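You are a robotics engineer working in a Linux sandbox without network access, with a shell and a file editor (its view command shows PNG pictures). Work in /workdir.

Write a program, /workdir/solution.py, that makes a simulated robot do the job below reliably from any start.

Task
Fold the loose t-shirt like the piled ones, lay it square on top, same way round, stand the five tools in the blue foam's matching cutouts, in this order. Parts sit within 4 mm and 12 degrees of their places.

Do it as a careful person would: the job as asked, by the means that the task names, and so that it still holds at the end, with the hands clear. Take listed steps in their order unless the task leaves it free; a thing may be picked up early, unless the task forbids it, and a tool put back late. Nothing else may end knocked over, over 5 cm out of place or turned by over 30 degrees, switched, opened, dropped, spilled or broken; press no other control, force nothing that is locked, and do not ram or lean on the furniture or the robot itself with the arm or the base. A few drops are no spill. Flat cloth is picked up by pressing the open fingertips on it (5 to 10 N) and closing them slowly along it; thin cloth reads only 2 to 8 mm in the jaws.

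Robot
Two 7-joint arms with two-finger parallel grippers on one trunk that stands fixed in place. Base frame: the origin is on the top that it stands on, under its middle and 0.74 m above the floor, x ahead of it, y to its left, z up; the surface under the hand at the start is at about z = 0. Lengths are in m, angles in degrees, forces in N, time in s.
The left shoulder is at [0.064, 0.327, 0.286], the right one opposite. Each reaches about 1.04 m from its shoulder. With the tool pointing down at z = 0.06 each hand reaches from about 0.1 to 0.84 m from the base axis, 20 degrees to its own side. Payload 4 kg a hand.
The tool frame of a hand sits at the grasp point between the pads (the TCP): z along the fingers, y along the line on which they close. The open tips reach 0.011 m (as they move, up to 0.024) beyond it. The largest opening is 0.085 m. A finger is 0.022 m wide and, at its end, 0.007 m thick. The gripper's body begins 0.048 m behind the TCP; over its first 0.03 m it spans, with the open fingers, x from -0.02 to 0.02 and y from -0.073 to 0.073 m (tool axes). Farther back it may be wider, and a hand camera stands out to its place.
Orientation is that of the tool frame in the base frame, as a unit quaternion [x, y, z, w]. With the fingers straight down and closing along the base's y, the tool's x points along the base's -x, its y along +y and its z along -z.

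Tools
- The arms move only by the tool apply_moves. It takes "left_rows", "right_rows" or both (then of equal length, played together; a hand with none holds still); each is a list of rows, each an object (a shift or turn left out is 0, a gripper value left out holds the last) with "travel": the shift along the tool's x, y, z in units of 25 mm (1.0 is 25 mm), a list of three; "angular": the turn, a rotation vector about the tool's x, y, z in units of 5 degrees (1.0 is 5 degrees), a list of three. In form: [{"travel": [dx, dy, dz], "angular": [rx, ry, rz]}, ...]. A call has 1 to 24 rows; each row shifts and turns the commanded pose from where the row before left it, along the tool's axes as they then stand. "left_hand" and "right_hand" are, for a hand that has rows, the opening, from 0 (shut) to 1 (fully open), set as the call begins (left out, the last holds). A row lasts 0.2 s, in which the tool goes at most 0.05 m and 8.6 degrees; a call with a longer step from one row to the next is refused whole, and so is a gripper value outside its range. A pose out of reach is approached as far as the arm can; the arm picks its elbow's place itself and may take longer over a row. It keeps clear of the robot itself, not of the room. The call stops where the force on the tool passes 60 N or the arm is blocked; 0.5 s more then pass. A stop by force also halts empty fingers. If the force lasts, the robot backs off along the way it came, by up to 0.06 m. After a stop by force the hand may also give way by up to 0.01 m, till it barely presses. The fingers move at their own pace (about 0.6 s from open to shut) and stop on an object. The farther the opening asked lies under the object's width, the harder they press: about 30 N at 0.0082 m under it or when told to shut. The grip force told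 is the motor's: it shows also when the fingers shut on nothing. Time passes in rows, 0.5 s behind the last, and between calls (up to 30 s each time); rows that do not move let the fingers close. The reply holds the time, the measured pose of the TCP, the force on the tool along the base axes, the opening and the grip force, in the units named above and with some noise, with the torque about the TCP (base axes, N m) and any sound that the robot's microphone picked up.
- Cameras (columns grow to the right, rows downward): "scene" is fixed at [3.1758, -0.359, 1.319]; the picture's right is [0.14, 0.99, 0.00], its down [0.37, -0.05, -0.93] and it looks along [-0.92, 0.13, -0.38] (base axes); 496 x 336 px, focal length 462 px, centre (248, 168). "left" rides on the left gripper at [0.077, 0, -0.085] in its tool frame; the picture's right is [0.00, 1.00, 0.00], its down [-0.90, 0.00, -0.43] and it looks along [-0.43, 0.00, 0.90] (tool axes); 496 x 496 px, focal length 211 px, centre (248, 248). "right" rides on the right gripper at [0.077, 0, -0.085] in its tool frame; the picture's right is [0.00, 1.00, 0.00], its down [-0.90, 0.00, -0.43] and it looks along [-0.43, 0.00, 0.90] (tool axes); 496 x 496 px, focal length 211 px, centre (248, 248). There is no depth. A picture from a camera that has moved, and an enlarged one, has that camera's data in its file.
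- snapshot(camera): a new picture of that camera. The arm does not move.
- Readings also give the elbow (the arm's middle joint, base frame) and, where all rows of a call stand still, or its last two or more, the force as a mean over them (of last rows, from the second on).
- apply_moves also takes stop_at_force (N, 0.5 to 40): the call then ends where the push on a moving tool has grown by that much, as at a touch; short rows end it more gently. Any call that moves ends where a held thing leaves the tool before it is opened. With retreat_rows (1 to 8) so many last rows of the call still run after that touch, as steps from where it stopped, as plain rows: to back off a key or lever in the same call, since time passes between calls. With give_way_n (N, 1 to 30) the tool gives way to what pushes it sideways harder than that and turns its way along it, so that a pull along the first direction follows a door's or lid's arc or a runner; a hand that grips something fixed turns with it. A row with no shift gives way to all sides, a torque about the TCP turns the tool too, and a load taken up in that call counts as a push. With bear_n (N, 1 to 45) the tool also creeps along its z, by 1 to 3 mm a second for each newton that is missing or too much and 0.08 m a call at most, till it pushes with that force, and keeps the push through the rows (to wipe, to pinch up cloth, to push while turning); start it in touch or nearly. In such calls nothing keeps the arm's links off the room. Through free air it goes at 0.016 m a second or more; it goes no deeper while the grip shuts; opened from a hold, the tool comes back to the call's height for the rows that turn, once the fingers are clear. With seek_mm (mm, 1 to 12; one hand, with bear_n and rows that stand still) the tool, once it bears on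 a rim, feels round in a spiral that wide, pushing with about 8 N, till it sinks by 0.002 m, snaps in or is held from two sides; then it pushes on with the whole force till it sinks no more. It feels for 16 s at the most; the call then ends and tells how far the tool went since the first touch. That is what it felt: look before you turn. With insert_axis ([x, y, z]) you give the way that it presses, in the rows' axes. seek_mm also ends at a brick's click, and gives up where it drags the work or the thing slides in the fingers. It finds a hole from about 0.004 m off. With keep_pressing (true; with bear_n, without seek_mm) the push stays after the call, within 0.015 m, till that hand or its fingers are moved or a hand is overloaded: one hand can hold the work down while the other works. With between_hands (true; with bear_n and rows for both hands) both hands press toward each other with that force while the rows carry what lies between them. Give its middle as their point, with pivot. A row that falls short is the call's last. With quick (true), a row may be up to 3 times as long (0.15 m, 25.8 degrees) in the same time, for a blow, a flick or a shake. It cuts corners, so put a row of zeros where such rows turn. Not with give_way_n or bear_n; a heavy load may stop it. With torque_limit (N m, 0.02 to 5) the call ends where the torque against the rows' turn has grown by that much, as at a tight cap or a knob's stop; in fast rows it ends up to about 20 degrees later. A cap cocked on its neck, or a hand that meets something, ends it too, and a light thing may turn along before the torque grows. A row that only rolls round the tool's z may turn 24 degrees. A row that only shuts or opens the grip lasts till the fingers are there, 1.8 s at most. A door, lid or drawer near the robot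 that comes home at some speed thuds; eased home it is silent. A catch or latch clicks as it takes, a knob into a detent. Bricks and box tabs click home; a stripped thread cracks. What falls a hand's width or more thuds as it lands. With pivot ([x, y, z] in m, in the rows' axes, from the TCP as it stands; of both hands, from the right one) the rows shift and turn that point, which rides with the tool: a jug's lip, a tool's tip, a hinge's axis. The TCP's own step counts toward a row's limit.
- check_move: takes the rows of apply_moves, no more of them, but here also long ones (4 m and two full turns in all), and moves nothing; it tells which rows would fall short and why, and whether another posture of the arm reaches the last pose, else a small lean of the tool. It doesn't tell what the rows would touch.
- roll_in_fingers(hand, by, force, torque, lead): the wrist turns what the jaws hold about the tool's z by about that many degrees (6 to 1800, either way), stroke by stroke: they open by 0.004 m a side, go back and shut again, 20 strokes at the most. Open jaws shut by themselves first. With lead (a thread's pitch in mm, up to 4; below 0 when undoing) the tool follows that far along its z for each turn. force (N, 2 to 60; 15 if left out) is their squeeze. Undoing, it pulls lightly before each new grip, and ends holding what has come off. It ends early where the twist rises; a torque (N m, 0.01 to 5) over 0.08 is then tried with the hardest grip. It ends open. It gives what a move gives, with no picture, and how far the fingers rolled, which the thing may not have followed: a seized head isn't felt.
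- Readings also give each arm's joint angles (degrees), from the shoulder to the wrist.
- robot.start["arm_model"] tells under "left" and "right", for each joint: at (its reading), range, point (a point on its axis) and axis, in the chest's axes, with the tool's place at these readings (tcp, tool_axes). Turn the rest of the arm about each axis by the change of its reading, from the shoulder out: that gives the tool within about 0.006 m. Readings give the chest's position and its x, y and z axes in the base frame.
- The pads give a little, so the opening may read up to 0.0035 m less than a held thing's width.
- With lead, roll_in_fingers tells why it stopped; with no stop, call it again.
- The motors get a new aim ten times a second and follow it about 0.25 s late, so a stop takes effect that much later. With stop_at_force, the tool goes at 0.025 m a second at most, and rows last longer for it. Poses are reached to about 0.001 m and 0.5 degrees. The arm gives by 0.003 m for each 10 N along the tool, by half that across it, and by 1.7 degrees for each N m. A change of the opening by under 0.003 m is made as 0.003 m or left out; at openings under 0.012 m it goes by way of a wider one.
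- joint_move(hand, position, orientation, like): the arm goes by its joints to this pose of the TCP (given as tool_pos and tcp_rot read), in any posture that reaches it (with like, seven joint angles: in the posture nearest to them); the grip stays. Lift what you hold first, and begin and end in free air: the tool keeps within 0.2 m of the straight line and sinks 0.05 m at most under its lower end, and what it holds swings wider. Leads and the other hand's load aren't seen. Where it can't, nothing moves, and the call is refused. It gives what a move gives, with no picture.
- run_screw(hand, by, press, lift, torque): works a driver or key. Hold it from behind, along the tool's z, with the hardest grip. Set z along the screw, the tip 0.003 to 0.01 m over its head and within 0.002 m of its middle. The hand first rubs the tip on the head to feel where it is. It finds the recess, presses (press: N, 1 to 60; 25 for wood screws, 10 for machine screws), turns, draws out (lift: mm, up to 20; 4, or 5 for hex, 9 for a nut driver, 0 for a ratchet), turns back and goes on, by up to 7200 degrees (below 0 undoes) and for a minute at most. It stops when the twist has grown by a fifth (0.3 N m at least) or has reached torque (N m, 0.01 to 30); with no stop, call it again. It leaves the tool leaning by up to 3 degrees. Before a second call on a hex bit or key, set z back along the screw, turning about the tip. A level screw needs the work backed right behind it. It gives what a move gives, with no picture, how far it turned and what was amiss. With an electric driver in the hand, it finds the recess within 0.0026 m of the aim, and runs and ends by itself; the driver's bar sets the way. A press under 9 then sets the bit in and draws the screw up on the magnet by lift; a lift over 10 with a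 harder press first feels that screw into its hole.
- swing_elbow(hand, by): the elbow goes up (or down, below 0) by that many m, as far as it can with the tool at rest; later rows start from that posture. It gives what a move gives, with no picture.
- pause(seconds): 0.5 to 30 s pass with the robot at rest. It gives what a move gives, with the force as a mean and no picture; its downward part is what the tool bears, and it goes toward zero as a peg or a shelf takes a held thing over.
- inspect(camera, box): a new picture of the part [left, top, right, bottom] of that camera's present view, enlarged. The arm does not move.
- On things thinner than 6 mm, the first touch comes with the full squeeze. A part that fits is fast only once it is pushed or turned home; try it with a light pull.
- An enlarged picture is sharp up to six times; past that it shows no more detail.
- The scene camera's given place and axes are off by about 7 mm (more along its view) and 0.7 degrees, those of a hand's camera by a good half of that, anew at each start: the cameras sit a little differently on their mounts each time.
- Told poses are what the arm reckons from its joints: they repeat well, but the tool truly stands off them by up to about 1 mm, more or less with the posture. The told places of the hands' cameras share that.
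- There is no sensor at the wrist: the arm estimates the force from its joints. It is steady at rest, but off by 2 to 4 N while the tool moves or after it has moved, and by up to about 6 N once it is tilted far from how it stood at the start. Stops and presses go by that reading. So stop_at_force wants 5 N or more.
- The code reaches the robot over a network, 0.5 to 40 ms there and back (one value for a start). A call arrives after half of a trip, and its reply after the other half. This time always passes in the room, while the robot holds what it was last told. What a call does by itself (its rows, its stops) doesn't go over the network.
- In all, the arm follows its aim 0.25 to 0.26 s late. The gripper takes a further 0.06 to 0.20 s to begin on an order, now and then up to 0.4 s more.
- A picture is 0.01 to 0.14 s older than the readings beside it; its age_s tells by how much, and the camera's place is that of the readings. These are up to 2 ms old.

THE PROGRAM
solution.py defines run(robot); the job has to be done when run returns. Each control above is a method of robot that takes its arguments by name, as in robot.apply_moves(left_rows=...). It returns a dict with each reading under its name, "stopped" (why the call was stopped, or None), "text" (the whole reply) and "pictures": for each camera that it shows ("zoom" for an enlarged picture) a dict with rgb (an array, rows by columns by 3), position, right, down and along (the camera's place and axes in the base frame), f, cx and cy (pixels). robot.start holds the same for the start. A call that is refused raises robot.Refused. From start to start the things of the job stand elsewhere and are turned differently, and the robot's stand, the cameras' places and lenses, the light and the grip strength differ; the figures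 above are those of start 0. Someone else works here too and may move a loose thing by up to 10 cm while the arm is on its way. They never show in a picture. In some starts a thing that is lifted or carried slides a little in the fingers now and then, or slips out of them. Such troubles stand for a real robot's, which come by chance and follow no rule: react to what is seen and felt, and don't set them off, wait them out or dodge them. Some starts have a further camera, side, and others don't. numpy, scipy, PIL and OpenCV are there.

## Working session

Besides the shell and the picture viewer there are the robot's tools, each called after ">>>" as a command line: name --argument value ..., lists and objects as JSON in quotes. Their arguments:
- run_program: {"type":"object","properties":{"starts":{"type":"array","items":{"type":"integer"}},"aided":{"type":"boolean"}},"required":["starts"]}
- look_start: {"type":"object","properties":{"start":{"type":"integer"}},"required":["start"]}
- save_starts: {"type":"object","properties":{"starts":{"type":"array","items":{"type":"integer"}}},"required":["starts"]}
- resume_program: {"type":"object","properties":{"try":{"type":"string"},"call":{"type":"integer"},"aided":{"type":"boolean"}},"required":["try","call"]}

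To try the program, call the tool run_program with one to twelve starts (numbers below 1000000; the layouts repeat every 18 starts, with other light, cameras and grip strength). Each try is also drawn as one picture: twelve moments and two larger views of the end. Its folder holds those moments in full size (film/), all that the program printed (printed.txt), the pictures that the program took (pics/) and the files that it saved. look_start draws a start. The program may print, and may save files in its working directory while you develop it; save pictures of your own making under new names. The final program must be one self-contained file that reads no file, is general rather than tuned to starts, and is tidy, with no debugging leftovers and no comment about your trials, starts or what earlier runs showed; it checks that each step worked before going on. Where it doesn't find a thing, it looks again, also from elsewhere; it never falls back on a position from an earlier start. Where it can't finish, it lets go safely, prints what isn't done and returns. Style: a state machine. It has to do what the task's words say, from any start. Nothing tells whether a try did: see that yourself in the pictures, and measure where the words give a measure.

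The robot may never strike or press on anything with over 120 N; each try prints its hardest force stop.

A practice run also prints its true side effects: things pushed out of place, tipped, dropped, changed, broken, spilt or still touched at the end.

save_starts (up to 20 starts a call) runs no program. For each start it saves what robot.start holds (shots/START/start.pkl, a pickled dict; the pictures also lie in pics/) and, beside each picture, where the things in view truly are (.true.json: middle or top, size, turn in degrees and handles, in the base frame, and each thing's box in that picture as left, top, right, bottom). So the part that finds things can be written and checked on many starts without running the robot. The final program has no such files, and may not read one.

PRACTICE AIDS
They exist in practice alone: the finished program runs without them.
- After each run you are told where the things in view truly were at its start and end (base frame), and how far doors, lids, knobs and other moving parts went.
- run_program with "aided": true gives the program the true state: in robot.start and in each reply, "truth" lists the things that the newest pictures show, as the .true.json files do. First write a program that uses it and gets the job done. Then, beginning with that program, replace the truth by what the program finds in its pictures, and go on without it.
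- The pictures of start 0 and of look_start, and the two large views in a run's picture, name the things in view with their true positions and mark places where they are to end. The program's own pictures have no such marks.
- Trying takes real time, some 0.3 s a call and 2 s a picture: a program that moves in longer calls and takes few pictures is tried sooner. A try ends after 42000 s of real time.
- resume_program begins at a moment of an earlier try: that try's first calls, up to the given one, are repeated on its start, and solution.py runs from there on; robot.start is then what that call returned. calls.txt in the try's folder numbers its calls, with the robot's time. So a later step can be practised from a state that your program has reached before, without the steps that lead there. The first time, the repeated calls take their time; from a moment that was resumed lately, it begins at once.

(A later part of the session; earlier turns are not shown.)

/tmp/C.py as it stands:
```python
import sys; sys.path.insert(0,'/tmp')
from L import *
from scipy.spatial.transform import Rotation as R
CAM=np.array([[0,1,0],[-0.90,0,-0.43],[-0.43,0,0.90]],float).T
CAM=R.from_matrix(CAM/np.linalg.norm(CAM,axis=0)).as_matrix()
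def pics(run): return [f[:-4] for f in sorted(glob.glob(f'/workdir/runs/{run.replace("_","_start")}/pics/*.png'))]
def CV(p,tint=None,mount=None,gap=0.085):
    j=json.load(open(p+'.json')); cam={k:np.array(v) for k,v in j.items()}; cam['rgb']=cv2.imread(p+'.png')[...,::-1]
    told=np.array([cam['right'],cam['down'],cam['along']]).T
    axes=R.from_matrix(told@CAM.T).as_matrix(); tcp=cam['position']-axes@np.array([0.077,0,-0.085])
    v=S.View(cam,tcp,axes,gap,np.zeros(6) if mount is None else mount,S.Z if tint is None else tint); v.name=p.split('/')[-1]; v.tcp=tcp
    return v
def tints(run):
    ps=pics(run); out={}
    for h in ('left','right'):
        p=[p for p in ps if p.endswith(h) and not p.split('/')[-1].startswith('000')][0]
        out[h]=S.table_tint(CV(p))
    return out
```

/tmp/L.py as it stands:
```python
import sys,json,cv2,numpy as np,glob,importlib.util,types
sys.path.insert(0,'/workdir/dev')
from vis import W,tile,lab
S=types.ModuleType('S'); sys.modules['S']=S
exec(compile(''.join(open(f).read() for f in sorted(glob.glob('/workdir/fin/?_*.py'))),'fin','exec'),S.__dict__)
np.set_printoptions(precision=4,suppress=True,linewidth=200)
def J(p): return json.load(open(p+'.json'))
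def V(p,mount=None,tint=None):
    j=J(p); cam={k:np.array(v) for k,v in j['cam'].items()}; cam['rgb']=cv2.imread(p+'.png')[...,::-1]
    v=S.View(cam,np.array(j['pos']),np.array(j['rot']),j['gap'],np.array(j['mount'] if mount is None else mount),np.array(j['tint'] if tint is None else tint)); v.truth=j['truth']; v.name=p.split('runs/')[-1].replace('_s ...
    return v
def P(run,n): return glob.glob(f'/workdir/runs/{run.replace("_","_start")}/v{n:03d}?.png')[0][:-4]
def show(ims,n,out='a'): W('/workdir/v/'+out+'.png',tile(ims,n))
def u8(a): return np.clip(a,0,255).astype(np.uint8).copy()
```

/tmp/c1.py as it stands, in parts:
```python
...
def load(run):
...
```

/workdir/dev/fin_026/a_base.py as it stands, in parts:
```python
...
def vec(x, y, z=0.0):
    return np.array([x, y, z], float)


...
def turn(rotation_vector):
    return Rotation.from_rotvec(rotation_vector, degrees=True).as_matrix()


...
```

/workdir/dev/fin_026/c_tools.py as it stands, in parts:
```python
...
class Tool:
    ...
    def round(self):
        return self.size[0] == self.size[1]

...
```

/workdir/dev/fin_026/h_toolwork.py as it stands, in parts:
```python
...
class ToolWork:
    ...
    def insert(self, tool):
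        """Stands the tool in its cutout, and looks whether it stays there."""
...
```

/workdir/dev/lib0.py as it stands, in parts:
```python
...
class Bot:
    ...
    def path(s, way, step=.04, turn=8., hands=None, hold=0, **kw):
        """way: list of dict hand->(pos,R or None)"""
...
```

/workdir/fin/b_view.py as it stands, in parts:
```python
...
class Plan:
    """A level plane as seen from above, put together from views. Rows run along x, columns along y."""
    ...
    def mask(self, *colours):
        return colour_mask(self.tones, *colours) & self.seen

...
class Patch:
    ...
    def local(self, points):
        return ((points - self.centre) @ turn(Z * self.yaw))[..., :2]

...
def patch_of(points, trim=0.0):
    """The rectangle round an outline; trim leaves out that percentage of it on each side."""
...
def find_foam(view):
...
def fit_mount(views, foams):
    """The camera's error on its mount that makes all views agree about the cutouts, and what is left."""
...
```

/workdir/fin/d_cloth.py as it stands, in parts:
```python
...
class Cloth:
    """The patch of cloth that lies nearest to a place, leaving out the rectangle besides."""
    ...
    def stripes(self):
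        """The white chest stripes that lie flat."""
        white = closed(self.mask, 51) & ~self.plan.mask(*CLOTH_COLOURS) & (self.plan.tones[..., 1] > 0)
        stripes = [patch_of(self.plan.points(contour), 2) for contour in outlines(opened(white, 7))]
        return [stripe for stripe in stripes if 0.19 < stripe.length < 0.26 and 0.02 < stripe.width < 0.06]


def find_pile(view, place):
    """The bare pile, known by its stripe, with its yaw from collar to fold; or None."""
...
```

```bash
cd /workdir; cat /tmp/pk3.py; cat > /tmp/q3.py <<'E'
import sys; sys.path.insert(0,'/tmp')
from L import *
seen={}
for d in sorted(glob.glob('/workdir/runs/0[12]*_start*')):
    st=d.split('start')[1]
    js=sorted(glob.glob(d+'/v*.json'))
    if len(js)<40: continue
    for f in js[20:45]:
        j=json.load(open(f)); 
        if 'mount' in j and any(j['mount']): seen[(st,f[-6])]=np.array(j['mount'])
a=np.array(list(seen.values()))*[1e3,1e3,1e3,1,1,1]
print(len(a),a.mean(0),a.std(0),a.min(0),a.max(0)); print(np.sort(a[:,2]).round(1))
E
python3 /tmp/q3.py; ls runs/028_start5014/pics | tail -150 | grep png | tr '\n' ' '
```

```text
import sys,re; sys.path.insert(0,'/tmp')
from L import *
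def packet(run,cell=.001):
    L=open(f'/workdir/runs/{run.replace("_","_start")}/log.txt').read().split('\n')
    i=[k for k,l in enumerate(L) if l.startswith('   topview')]
    if not i: return None
    v=V(P(run,int(L[i[0]].split()[-1][1:])))
    s=eval([x for x in L[:i[0]] if x.startswith('   slabs')][-1][9:])[0]
    c=np.array(s['centre'])*(1,1,0); yaw=S.wrap(s['yaw']-90+87,180)-87
    plan=S.Plan([v],(c[0]-.2,c[0]+.2,c[1]-.23,c[1]+.23),.055,cell); im=u8(plan.rgb)
    R=S.turn(S.Z*yaw)
    for e,col in ((0,(0,255,0)),(.015,(0,255,255))):
        pts=np.array([c+R@S.vec(a*(.186+e),b*(.143+e)) for a,b in ((1,1),(1,-1),(-1,-1),(-1,1))])
        cv2.polylines(im,[((pts-plan.origin)[:,1::-1]/cell).astype(np.int32)],True,col,1)
    var=[l for l in L if l.startswith('VAR')]
    return lab(im,run+' '+(var[0][-3:-1] if var else ''))
if __name__=='__main__':
    runs=[d.split('/')[-1].replace('_start','_') for d in sorted(glob.glob(f'/workdir/runs/{sys.argv[1]}_start*'))]
    show([p for p in map(packet,runs) if p is not None],4)
94 [ 0.2599  0.0605 -1.0025 -0.0629  0.0115  0.012 ] [2.3384 2.3286 4.3285 0.2101 0.2321 0.1225] [-5.6917 -5.7797 -9.1168 -0.5851 -0.714  -0.2521] [ 6.2371  6.6188 10.8109  0.5289  0.5404  0.3137]
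[-9.1 -8.2 -8.2 -8.  -7.9 -7.9 -7.8 -7.6 -7.5 -7.1 -7.1 -7.  -6.8 -6.6 -6.6 -6.4 -6.3 -5.5 -5.4 -4.9 -4.6 -4.1 -3.7 -3.6 -3.6 -3.4 -3.3 -3.  -3.  -2.9 -2.8 -2.8 -2.6 -2.4 -1.9 -1.8 -1.7 -1.7 -1.7
 -1.7 -1.5 -1.4 -1.3 -1.3 -1.2 -0.9 -0.8 -0.6 -0.4 -0.4 -0.4 -0.3 -0.3 -0.2 -0.2 -0.   0.1  0.2  0.3  0.3  0.5  0.5  0.5  0.7  0.7  1.   1.1  1.3  1.5  1.6  1.7  1.8  1.9  2.2  2.4  2.5  2.5  2.6
  2.6  3.   3.2  3.3  3.6  3.6  3.9  4.   4.9  5.6  6.1  6.5  7.2  9.  10.5 10.8]
335_left.png 342_left.png 349_left.png 352_right.png 353_right.png 354_zoom.png 363_right.png 366_right.png 367_right.png 368_zoom.png 370_right.png 371_zoom.png 373_right.png 374_right.png 375_zoom.png 377_right.png 378_zoom.png 383_right.png 386_right.png 391_right.png 392_zoom.png 394_right.png 395_zoom.png 397_right.png 398_right.png 399_zoom.png 401_right.png 402_zoom.png 407_right.png 410_right.png 414_right.png 415_zoom.png 418_right.png 419_zoom.png 421_right.png 422_right.png 423_zoom.png 425_right.png 426_zoom.png 431_right.png 434_right.png 438_right.png 439_zoom.png 442_left.png 443_zoom.png 447_left.png 448_left.png 449_zoom.png 452_left.png 453_zoom.png 460_left.png 463_left.png 470_right.png 471_zoom.png 474_left.png 475_zoom.png 478_left.png 479_left.png 480_zoom.png 483_left.png 484_zoom.png 492_left.png 496_left.png 502_right.png 503_zoom.png 505_right.png 506_zoom.png 508_right.png 509_zoom.png 511_right.png 512_zoom.png 514_right.png 515_zoom.png 518_right.png 519_zoom.png 
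```

```bash
cd /workdir; cat fin/d_cloth.py; cat fin/g_push.py
```

```text
# ------------------------------------------------------------------------------------- cloth

# The top edge of a flat shirt: distance from its middle line, and from the collar's tips downward.
NECKLINE = np.array([[0, 0.016], [0.04, 0.012], [0.074, 0], [0.093, 0.017], [0.13, 0.027], [0.205, 0.055]])
FOLDED_LENGTH, FOLDED_WIDTH, PILE_TOP = 0.372, 0.286, 0.039
CLOTH_COLOURS = ('cloth', 'red', 'glare')
STRIPE_ON_PILE = 0.093      # from the pile's middle toward its folded end


def neckline(across):
    return np.interp(abs(across), *NECKLINE.T)


class Cloth:
    """The patch of cloth that lies nearest to a place, leaving out the rectangle besides."""

    def __init__(self, views, place, z, besides=None):
        self.plan = plan = Plan(views, around(place, 0.42), z)
        mask = plan.mask(*CLOTH_COLOURS) & inside(plan.grid, TABLE, -0.06)
        if besides:
            mask &= besides.distance(plan.grid) > 0.02
        patches = [c for c in outlines(opened(closed(mask, 5), 3)) if cv2.contourArea(c) * plan.cell ** 2 > 0.02]
        if not patches:
            raise Setback('no shirt is in view')
        pixel = tuple((place - plan.origin)[1::-1] / plan.cell)
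        contour = max(patches, key=lambda c: cv2.pointPolygonTest(c, pixel, True))
        self.mask = plan.filled(contour)
        self.outline = plan.points(contour) * (1, 1, 0)
        self.depths = plan.cell * (distance_transform_edt(self.mask) - distance_transform_edt(~self.mask))

    def depth(self, points):
        """How far the points lie inside the outline; below 0 outside it."""
        cells = np.moveaxis(np.atleast_2d(points - self.plan.origin)[..., :2], -1, 0) / self.plan.cell
        return map_coordinates(self.depths, cells, order=1, mode='nearest')

    def distance(self, points):
        return np.maximum(-self.depth(points), 0)

    def span(self, point, direction):
        """From where to where the cloth reaches along a line through the point."""
        steps = np.arange(-0.6, 0.6, self.plan.cell)
        covered = steps[self.depth(point + np.outer(steps, direction)) > 0]
        if not len(covered):
            raise Setback('the shirt is not where it should be')
        return covered[0], covered[-1]

    def has_moved(self, view, place):
        """Whether a later view shows the edge near a place elsewhere."""
        plan = Plan([view], around(place, 0.09), self.plan.origin[2], 0.002)
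        depth = self.depth(plan.grid)
        wrong = (plan.mask('cloth') & (depth < -0.012)) | (plan.mask('table') & (depth > 0.012))
        return opened(wrong & inside(plan.grid, TABLE), 5).sum() * plan.cell ** 2 > 0.0004

    def roughness(self, point):
        """How much the shading varies near the point: folds show in it."""
        near = (self.depths > 0.002) & (np.linalg.norm((self.plan.grid - point)[..., :2], axis=2) < 0.04)
        light = self.plan.rgb[near][:, 1]
        return light.std() / light.mean()

    def hem_corners(self):
        """The two corners of the far edge, by the hand that takes them."""
        yaw = 0.0
        for _ in range(2):
            corners = {hand: self.outline[np.argmax(self.outline @ heading(yaw + 45 * SIDE[hand]))] for hand in HANDS}
            yaw = angle_of(corners['left'] - corners['right']) - 90
        return corners, yaw

    def collar(self, tolerance):
        """The point between the collar's tips, at the near edge, and the heading from there down the shirt."""
        across = np.linspace(-0.16, 0.16, 81)
        template = np.column_stack([neckline(across), across, 0 * across])

        def misfit(pose):
            return self.depth(vec(*pose[:2]) + template @ turn(Z * pose[2]).T)

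        middle = self.plan.grid[self.mask].mean(axis=0) * (1, 1, 0)
        near_edge = [middle + y * Y + self.span(middle + y * Y, X)[0] * X for y in np.arange(-0.08, 0.081, 0.01)]
        guesses = [(x - neckline(0), y, yaw) for x, y, _ in near_edge for yaw in range(-20, 21, 4)]
        best = min(guesses, key=lambda pose: np.minimum(abs(misfit(pose)), 0.01).sum())
        pose = least_squares(misfit, best, x_scale=(0.01, 0.01, 3), loss='soft_l1', f_scale=0.003).x
        if abs(misfit(pose)).mean() > tolerance:
            raise Setback('the collar does not lie flat')
        return vec(*pose[:2]), pose[2]

    def stripes(self):
        """The white chest stripes that lie flat."""
        white = closed(self.mask, 51) & ~self.plan.mask(*CLOTH_COLOURS) & (self.plan.tones[..., 1] > 0)
        stripes = [patch_of(self.plan.points(contour), 2) for contour in outlines(opened(white, 7))]
        return [stripe for stripe in stripes if 0.19 < stripe.length < 0.26 and 0.02 < stripe.width < 0.06]


def find_pile(view, place):
    """The bare pile, known by its stripe, with its yaw from collar to fold; or None."""
    cloth = Cloth([view], place, PILE_TOP)
    unit = block(np.linspace(-1, 1, 15), np.linspace(-1, 1, 15), (0,))
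    half = vec(FOLDED_LENGTH, FOLDED_WIDTH) / 2
    core, border = unit * (half - vec(0.035, 0.025)), unit[abs(unit).max(axis=1) == 1] * (half + 0.04)

    def merit(pile):
        covered = [np.mean(cloth.depth(pile.centre + points @ turn(Z * pile.yaw).T) > 0) for points in (core, border)]
        return covered[0] - covered[1] / 2

    piles = [Patch(stripe.centre - STRIPE_ON_PILE * heading(yaw), yaw, FOLDED_LENGTH, FOLDED_WIDTH)
             for stripe in cloth.stripes() for yaw in (stripe.yaw + 90, stripe.yaw - 90)]
    return max((pile for pile in piles if merit(pile) > 0.75), key=merit, default=None)


def find_stack(view, expected):
    """The pile with a further shirt on it, known by its outline; or None."""
    stack = patch_of(Cloth([view], expected.centre, PILE_TOP).outline, 1)
    stack.yaw = expected.yaw + wrap(stack.yaw - expected.yaw, 180)
    return stack if abs(stack.length - FOLDED_LENGTH) < 0.07 and abs(stack.width - FOLDED_WIDTH) < 0.07 else None


# -------------------------------------------------------------------------- sliding the pile

# The left hand pushes the pile with its two open fingers. Places are complex here, and angles in radians.
HEAVY_END = 0.02        # how far the pile's weight lies from its middle, toward the fold
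GYRATION = 0.019        # the squared radius of gyration of that weight
HALF_PILE = np.array([FOLDED_LENGTH, FOLDED_WIDTH]) / 2 - 0.004


def flat(point):
    return point[0] + 1j * point[1]


def spatial(place, z=0.0):
    return vec(place.real, place.imag, z)


@dataclass
class Push:
    """An arc, or an array of arcs, for the middle of the pile's weight."""
    place: complex
    yaw: float
    course: float       # in the pile's own frame
    bend: float
    length: float

    def after(self, share):
        turned = self.bend * self.length * share
        chord = self.length * share * np.sinc(turned / (2 * np.pi))
        return self.place + chord * np.exp(1j * (self.yaw + self.course + turned / 2)), self.yaw + turned

    def contact(self):
        """Where and along which normal the fingers push, in the pile's frame; their slant, and their miss."""
        edge = np.round(self.course / (np.pi / 2)).astype(int) % 4
        normal = edge * np.pi / 2
        slant = wrap(self.course - normal, 2 * np.pi)
        depth = HALF_PILE[edge % 2] + HEAVY_END * np.cos(normal)
        ideal = -(self.bend * GYRATION + depth * np.sin(slant)) / np.cos(slant) - HEAVY_END * np.sin(normal)
        room = HALF_PILE[1 - edge % 2] - 0.055
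        along = np.clip(ideal, -room, room)
        return np.exp(1j * normal) * (1j * along - HALF_PILE[edge % 2]) - HEAVY_END, normal, slant, abs(ideal - along)

    def cost(self, region, posts):
        """High if the pile or the fingers would leave the region or meet a post, given as (point, radius)."""
        point, normal, slant, miss = self.contact()
        excess = [miss - 0.022, abs(slant) / 4 - 0.06]
        for share in np.linspace(0, 1, 6):
            place, yaw = self.after(share)
            ahead = np.exp(1j * yaw)
            fingers = [place + ahead * (point + np.exp(1j * normal) * (side - 0.045)) for side in (0.05j, -0.05j)]
            reach = abs(np.mean(fingers, axis=0) - flat(SHOULDER['left']))
            excess += [0.2 - reach, reach - 0.72]
            middle = place - ahead * HEAVY_END
            corners = [middle + ahead * flat(HALF_PILE * signs) for signs in ((1, 1), (1, -1), (-1, 1), (-1, -1))]
            for spot in fingers + corners:
                excess += [region[0] - spot.real, spot.real - region[1], region[2] - spot.imag, spot.imag - region[3]]
            for post, radius in posts:
                local = (flat(post) - middle) / ahead
                beyond = np.maximum(abs(np.column_stack([local.real, local.imag])) - HALF_PILE, 0)
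                excess += [radius - np.hypot(*beyond.T), *(radius + 0.01 - abs(f - flat(post)) for f in fingers)]
        effort = 0.12 + self.length + 0.8 * slant ** 2 + 2 * miss + 0.004 * self.bend ** 2 * self.length
        return effort + 20 * np.maximum(excess, 0).sum(axis=0)


def first_push(pile, goal, slack, region, posts, samples=12000):
    """The first of the up to three pushes that bring the pile most cheaply within slack of the goal."""
    random = np.random.default_rng(0).uniform
    start = flat(pile.centre + HEAVY_END * heading(pile.yaw)), np.radians(pile.yaw)
    plans = []
    for detours in range(3):
        pushes, (place, yaw) = [], (np.full(samples, value) for value in start)
        for _ in range(detours):
            course = np.floor(random(0, 4, samples)) * np.pi / 2 + random(-0.24, 0.24, samples)
            pushes.append(Push(place, yaw, course, random(-6, 6, samples), random(0.02, 0.35, samples)))
            place, yaw = pushes[-1].after(1)
        shares = random(-1, 1, (3, samples))
        off = shares * np.array(slack)[:, None]
        end_yaw = np.radians(goal.yaw + off[2])
        shift = flat(goal.centre) + flat(off) + HEAVY_END * np.exp(1j * end_yaw) - place
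        turned = wrap(end_yaw - yaw, 2 * np.pi)
        length = abs(shift) / np.sinc(turned / (2 * np.pi))
        pushes.append(Push(place, yaw, np.angle(shift) - yaw - turned / 2, turned / length, length))
        costs = sum(push.cost(region, posts) for push in pushes) + 0.06 * (shares ** 2).sum(axis=0)
        best = np.argmin(costs)
        plans.append((costs[best], Push(*(field[best] for field in vars(pushes[0]).values()))))
    cost, push = min(plans, key=lambda plan: plan[0])
    if cost > 4:
        raise Setback('there is no free way for the pile')
    return push


def make_push(rig, push):
    """Makes the push; gives the place and yaw that the pile should have then."""
    point, normal, _, _ = push.contact()

    def pose(share, back, z, step=LONG_STEP):
        place, yaw = push.after(share)
        tip = place + np.exp(1j * yaw) * (point - np.exp(1j * normal) * (back + 0.011))
        z += 0.003 + fingertip_reach(WIDE_OPEN) - TCP_TO_TIP
        return Pose(spatial(tip, z), np.degrees(yaw + normal), step=step)

    halfway = pose(0.5, 0, 0)
    flip = handy('left', halfway.tip, halfway.facing) - halfway.facing

    def leg(*arguments):
        goal = pose(*arguments)
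        return {'left': replace(goal, facing=goal.facing + flip)}

    rig.travel('left', leg(0, 0.025, SAFE_HEIGHT)['left'])
    rig.move(leg(0, 0.025, 0.085))
    if rig.move(leg(0, 0.025, 0, 0.005), touch=9):
        raise Setback('the fingers came down on something beside the pile')
    shares = np.linspace(0, 1, int(push.length / 0.028) + 2)[1:]
    rig.move(leg(0, 0, 0, 0.0125), *(leg(share, 0, 0, 0.03) for share in shares),
             leg(1, 0.02, 0, 0.03), leg(1, 0.02, SAFE_HEIGHT))
    place, yaw = push.after(1)
    return spatial(place - HEAVY_END * np.exp(1j * yaw)), np.degrees(yaw)


def slide_pile(scene, goal, slack, region):
    """Looks and pushes by turns till the pile is at the goal, give or take about slack (x, y, yaw)."""
    posts = [(MAST, 0.06), (SHOULDER['left'], 0.075)]
    posts += [(s.centre, s.footprint.length / 2 + 0.015) for s in scene.sightings.values()]
    for _ in range(8):
        pile = scene.look_at_pile()
        off = np.append((pile.centre - goal.centre)[:2], wrap(pile.yaw - goal.yaw))
        if (abs(off) < 1.4 * np.array(slack)).all():
            return
        pile.centre, pile.yaw = make_push(scene.rig, first_push(pile, goal, slack, region, posts))
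    raise Setback('the pushes do not bring the pile to its place')
```

```bash
cd /workdir; cat > /tmp/pk4.py <<'E'
import sys; sys.path.insert(0,'/tmp')
from C import *
def highs(run):
    out=[]
    for p in pics(run):
        if p.endswith('left') and not p.split('/')[-1].startswith('000'):
            j=json.load(open(p+'.json'))
            if j['position'][2]>0.43: out.append((p,np.array(j['position'])))
    return out
def packet(run,cell=.001):
    t=tints(run)['left']; H=highs(run)
    n=[int(p.split('/')[-1][:3]) for p,_ in H]
    # last look at bare pile = the one nearest y .5 before a long gap
    best=None
    for k in range(1,len(H)):
        if H[k][1][1]<0.62 and H[k-1][1][1]<0.62 and n[k]-n[k-1]>30 and H[k][1][0]>0.4: best=k;break
    if best is None: return None
    v0=CV(H[best-1][0],t); pile=S.find_pile(v0,S.vec(.425,.48))
    v=CV(H[best][0],t); c=pile.centre
    plan=S.Plan([v],(c[0]-.21,c[0]+.21,c[1]-.24,c[1]+.24),.055,cell); im=u8(plan.rgb)
    Rm=S.turn(S.Z*pile.yaw)
    for e,col in ((0,(0,255,0)),(.015,(0,255,255))):
        pts=np.array([c+Rm@S.vec(a*(.186+e),b*(.143+e)) for a,b in ((1,1),(1,-1),(-1,-1),(-1,1))])
        cv2.polylines(im,[((pts-plan.origin)[:,1::-1]/cell).astype(np.int32)],True,col,1)
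    return lab(im,run+' '+v.name)
if __name__=='__main__':
    runs=[d.split('/')[-1].replace('_start','_') for d in sorted(glob.glob(f'/workdir/runs/{sys.argv[1]}_start*'))]
    show([p for p in map(packet,runs) if p is not None],4)
E
python3 /tmp/pk4.py 028
```

```text
(no output)
```

View /workdir/v/a.png

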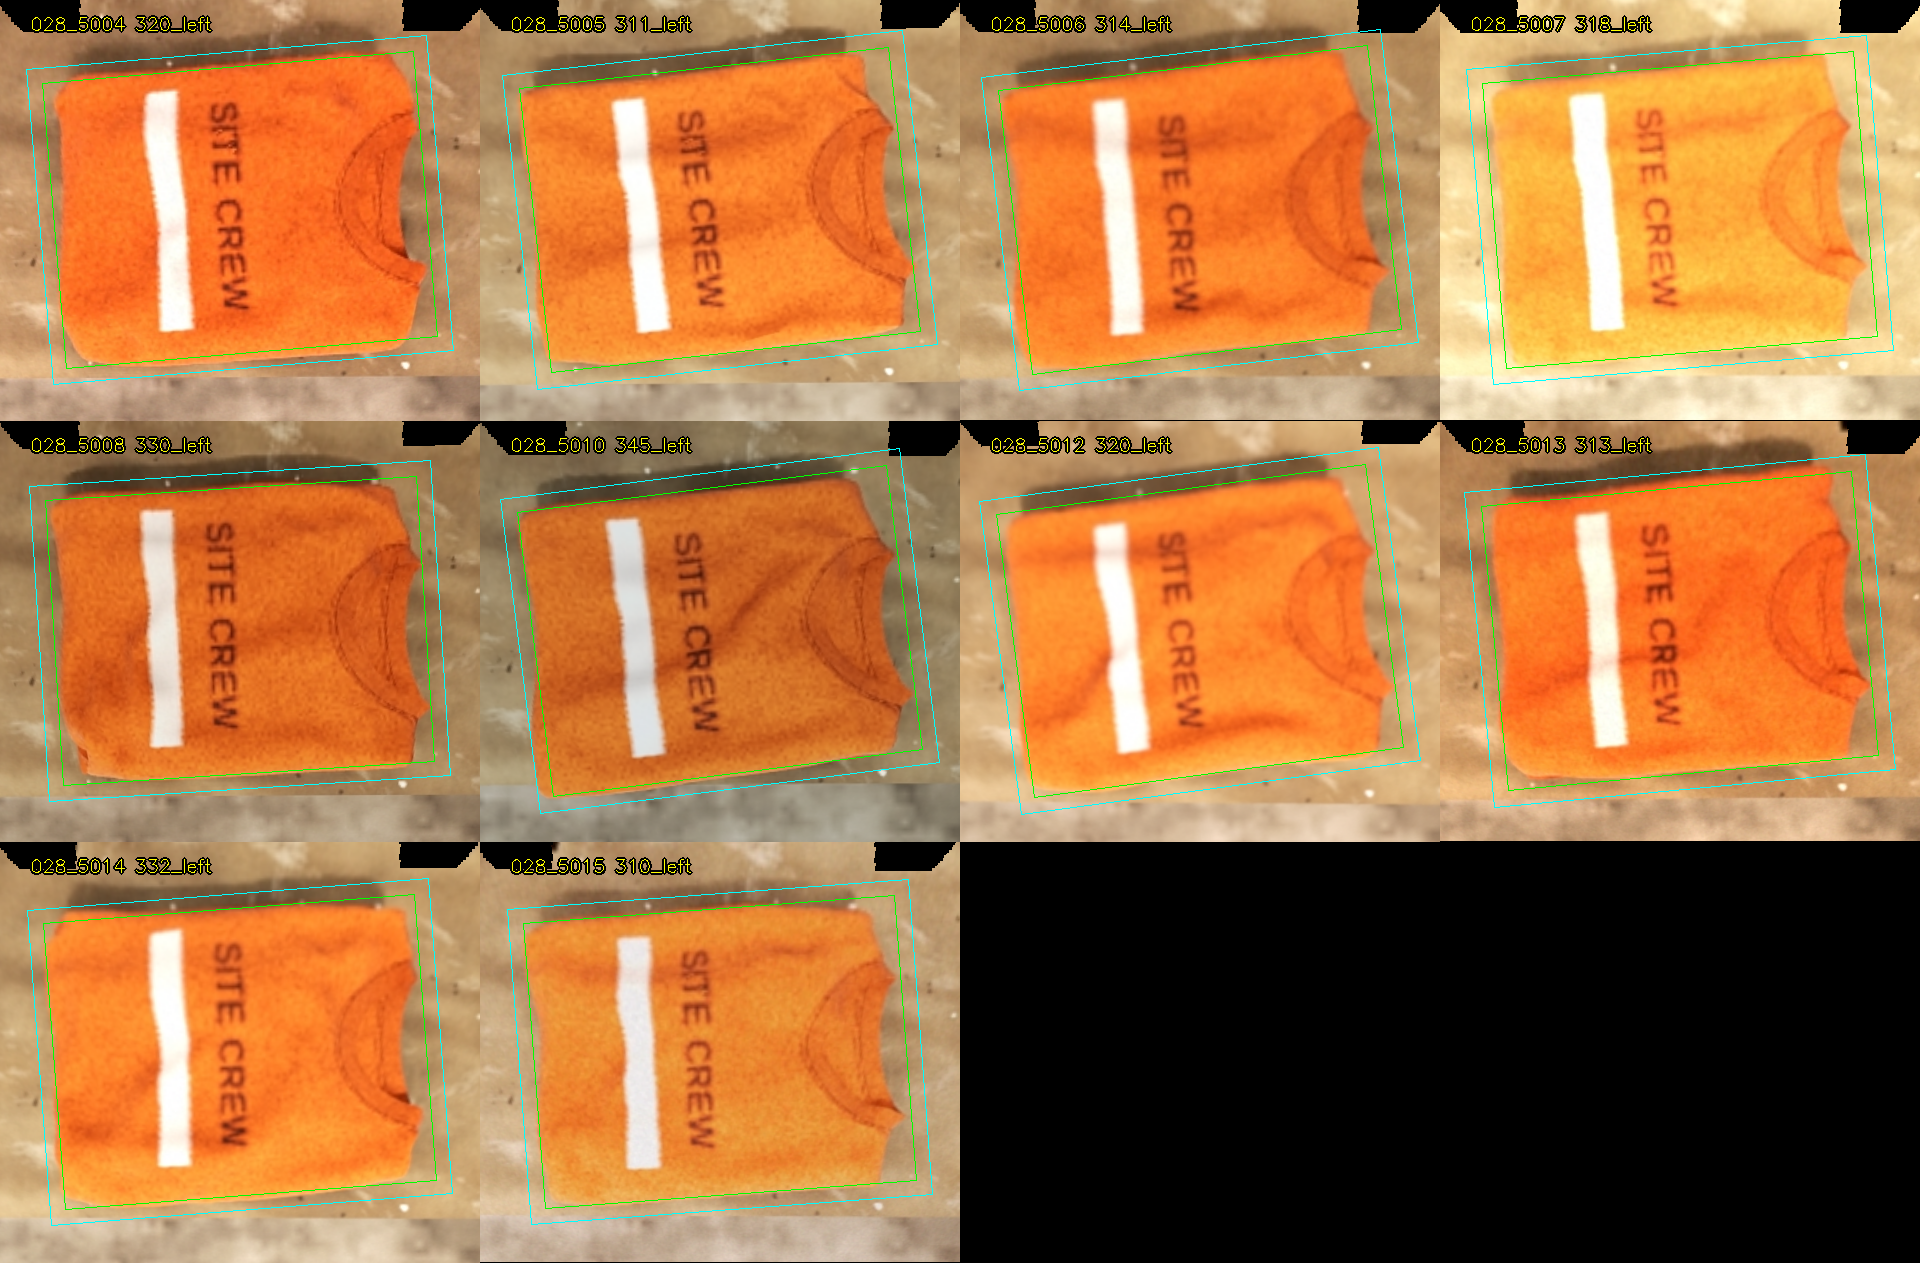

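```bash
cd /workdir; cat > /tmp/ck2.py <<'E'
import sys; sys.path.insert(0,'/tmp')
from pk4 import *
ims=[]
for d in sorted(glob.glob(f'/workdir/runs/{sys.argv[1]}_start*')):
    run=d.split('/')[-1].replace('_start','_')
    t=tints(run)['left']; H=highs(run); n=[int(p.split('/')[-1][:3]) for p,_ in H]
    ks=[k for k in range(1,len(H)) if H[k][1][1]<0.62 and H[k-1][1][1]<0.62 and n[k]-n[k-1]>30 and H[k][1][0]>0.4]
    if not ks: continue
    k=ks[0]; pile=S.find_pile(CV(H[k-1][0],t),S.vec(.425,.48)); v=CV(H[k][0],t)
    packet=S.Cloth([v],pile.centre,.06)
    beyond=(abs(pile.local(packet.outline))-(.186,.143)).max(axis=1)
    p=S.patch_of(packet.outline,1)
    print(run,t.round(2),'p95 %.4f max %.4f'%(np.percentile(beyond,95),beyond.max()),'size %.3f %.3f'%(p.length,p.width),'off',pile.local(p.centre).round(3),[(pile.local(s.centre).round(3),round(s.length,3),round(s.width,3)) for s in packet.stripes()])
    if '5014' in run:
        im=u8(packet.plan.rgb); m=packet.plan.mask(*S.CLOTH_COLOURS); im2=im.copy(); im2[~m]//=3; im3=im.copy(); im3[packet.plan.tones[...,1]>0]=(0,0,255)
        show([im,im2,im3],3)
E
python3 /tmp/ck2.py 028
cat > /tmp/q4.py <<'E'
import sys; sys.path.insert(0,'/tmp')
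from C import *
# refit mounts of the clean runs, and measure the foam before and after
for d in sorted(glob.glob('/workdir/runs/028_start*')):
    run=d.split('/')[-1].replace('_start','_')
    if run[-4:] in ('5009','5011'): continue
    t=tints(run); z=[p for p in pics(run) if p.endswith('zoom')]
    for h,ps in (('left',z[1:5]),('right',z[6:10])):
        vs=[CV(p,t[h]) for p in ps]; fs=[S.find_foam(v) for v in vs]
        m,mis=S.fit_mount(vs,fs); f2=[S.find_foam(v) for v in vs]
        sz=lambda F:(np.median([[f.outline.length,f.outline.width] for f in F],axis=0)*1e3).round(1)
        print(run,h,sz(fs),sz(f2),(m*[1e3,1e3,1e3,1,1,1]).round(1),round(mis*1e3,2),f2[1].outline.centre[:2].round(4))
E
python3 /tmp/q4.py
```

```text
028_5004 [  0.29  -0.34 170.31] p95 0.0058 max 0.0078 size 0.362 0.298 off [ 0.002 -0.001] [(array([ 0.071, -0.005]), np.float64(0.237), np.float64(0.035))]
028_5005 [  0.2   -0.33 168.25] p95 0.0016 max 0.0048 size 0.370 0.283 off [ 0.005 -0.001] [(array([ 0.078, -0.003]), np.float64(0.23), np.float64(0.034))]
028_5006 [  0.24  -0.37 164.99] p95 0.0049 max 0.0077 size 0.370 0.287 off [ 0.009 -0.002] [(array([ 0.081, -0.002]), np.float64(0.233), np.float64(0.035))]
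028_5007 [  0.2   -0.4  243.56] p95 -0.0016 max -0.0007 size 0.353 0.283 off [0.004 0.   ] [(array([ 0.082, -0.005]), np.float64(0.234), np.float64(0.036))]
028_5008 [  0.24  -0.36 151.7 ] p95 0.0040 max 0.0053 size 0.362 0.290 off [-0.    -0.003] [(array([ 0.077, -0.007]), np.float64(0.234), np.float64(0.033))]
028_5010 [  0.15  -0.29 145.88] p95 0.0098 max 0.0127 size 0.373 0.290 off [0.008 0.003] [(array([ 0.084, -0.004]), np.float64(0.236), np.float64(0.034))]
028_5012 [  0.24  -0.36 195.2 ] p95 0.0017 max 0.0037 size 0.367 0.284 off [0.005 0.002] [(array([ 0.079, -0.003]), np.float64(0.226), np.float64(0.035))]
028_5013 [  0.31  -0.42 171.84] p95 0.0090 max 0.0107 size 0.362 0.295 off [ 0.005 -0.005] [(array([ 0.077, -0.008]), np.float64(0.231), np.float64(0.036))]
028_5014 [  0.22  -0.34 194.38] p95 0.0054 max 0.0102 size 0.363 0.296 off [ 0.006 -0.001] [(array([ 0.068, -0.008]), np.float64(0.233), np.float64(0.036))]
028_5015 [  0.21  -0.3  173.94] p95 0.0013 max 0.0027 size 0.359 0.288 off [ 0.005 -0.001] [(array([ 0.081, -0.005]), np.float64(0.229), np.float64(0.035))]
028_5004 left [192.4 145.8] [188.4 142.8] [ 0.   1.2  5.5  0.2 -0.1  0.2] 0.18 [ 0.3102 -0.1039]
028_5004 right [186.6 141. ] [188.8 142.9] [ 1.   1.1 -3.2  0.5 -0.   0.1] 0.21 [ 0.3105 -0.1047]
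028_5005 left [189.9 143.8] [189.3 143.4] [ 3.1 -2.6 -0.3 -0.2 -0.5  0.3] 0.4 [ 0.3092 -0.105 ]
028_5005 right [184.6 139.8] [189.  143.4] [ 3.   1.3 -5.8  0.1 -0.4  0.1] 0.26 [ 0.3097 -0.1035]
028_5006 left [187.9 142.3] [189.2 143. ] [ 0.6  1.4 -1.1  0.1 -0.2  0.2] 0.18 [ 0.3105 -0.1061]
028_5006 right [184.6 140. ] [188.9 143.1] [ 1.2 -3.5 -7.8  0.1 -0.6  0.2] 0.27 [ 0.3095 -0.106 ]
028_5007 left [185.6 140.8] [188.8 143.2] [ 0.   1.2 -4.   0.1 -0.   0.1] 0.26 [ 0.3111 -0.1049]
028_5007 right [192.1 145.8] [189.6 143.9] [ 0.8 -0.   2.9  0.7 -0.2  0.1] 0.34 [ 0.3105 -0.1056]
028_5008 left [190.7 144.6] [188.8 142.8] [ 2.6  1.7  3.6  0.1 -0.2  0.2] 0.18 [ 0.3087 -0.1037]
028_5008 right [191.4 145.2] [190.2 144.3] [-2.   0.3  1.8 -0.1 -0.  -0.2] 0.15 [ 0.3102 -0.1044]
028_5010 left [193.2 146.1] [190. 144.] [-2.4 -5.7  0.9 -0.3 -0.6 -0. ] 0.33 [ 0.3115 -0.1045]
028_5010 right [187.4 141.8] [189.8 144. ] [-1.   0.  -3.8  0.3  0.   0.1] 0.28 [ 0.3104 -0.1055]
028_5012 left [188.2 142.6] [189.5 143.6] [ 0.5  2.7 -0.3 -0.4  0.1 -0.2] 0.23 [ 0.3113 -0.1041]
028_5012 right [198.1 150.1] [190.4 144.4] [ 3.1 -1.6  8.9  0.1  0.1  0.3] 0.2 [ 0.3108 -0.1047]
028_5013 left [187.2 142. ] [189.4 143.7] [-2.5  0.3 -3.5  0.3 -0.7  0.2] 0.2 [ 0.3088 -0.1052]
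028_5013 right [187.3 142. ] [189.5 143.7] [ 7.1  4.6 -0.7 -0.3  0.4  0.1] 0.24 [ 0.3097 -0.1042]
028_5014 left [189.4 143.5] [189.8 143.8] [ 3.   3.   1.  -0.1  0.1 -0. ] 0.15 [ 0.3111 -0.1033]
028_5014 right [189.4 143.6] [189.8 143.6] [1.9 1.7 0.3 0.1 0.1 0.1] 0.17 [ 0.3106 -0.1054]
028_5015 left [188.1 142.6] [189.3 143.6] [ 4.8  1.1 -0.9 -0.5 -0.1  0. ] 0.33 [ 0.31   -0.1051]
028_5015 right [182.2 138. ] [188.4 142.8] [ 0.9  3.6 -7.8  0.1 -0.1  0.1] 0.36 [ 0.3095 -0.1058]
```

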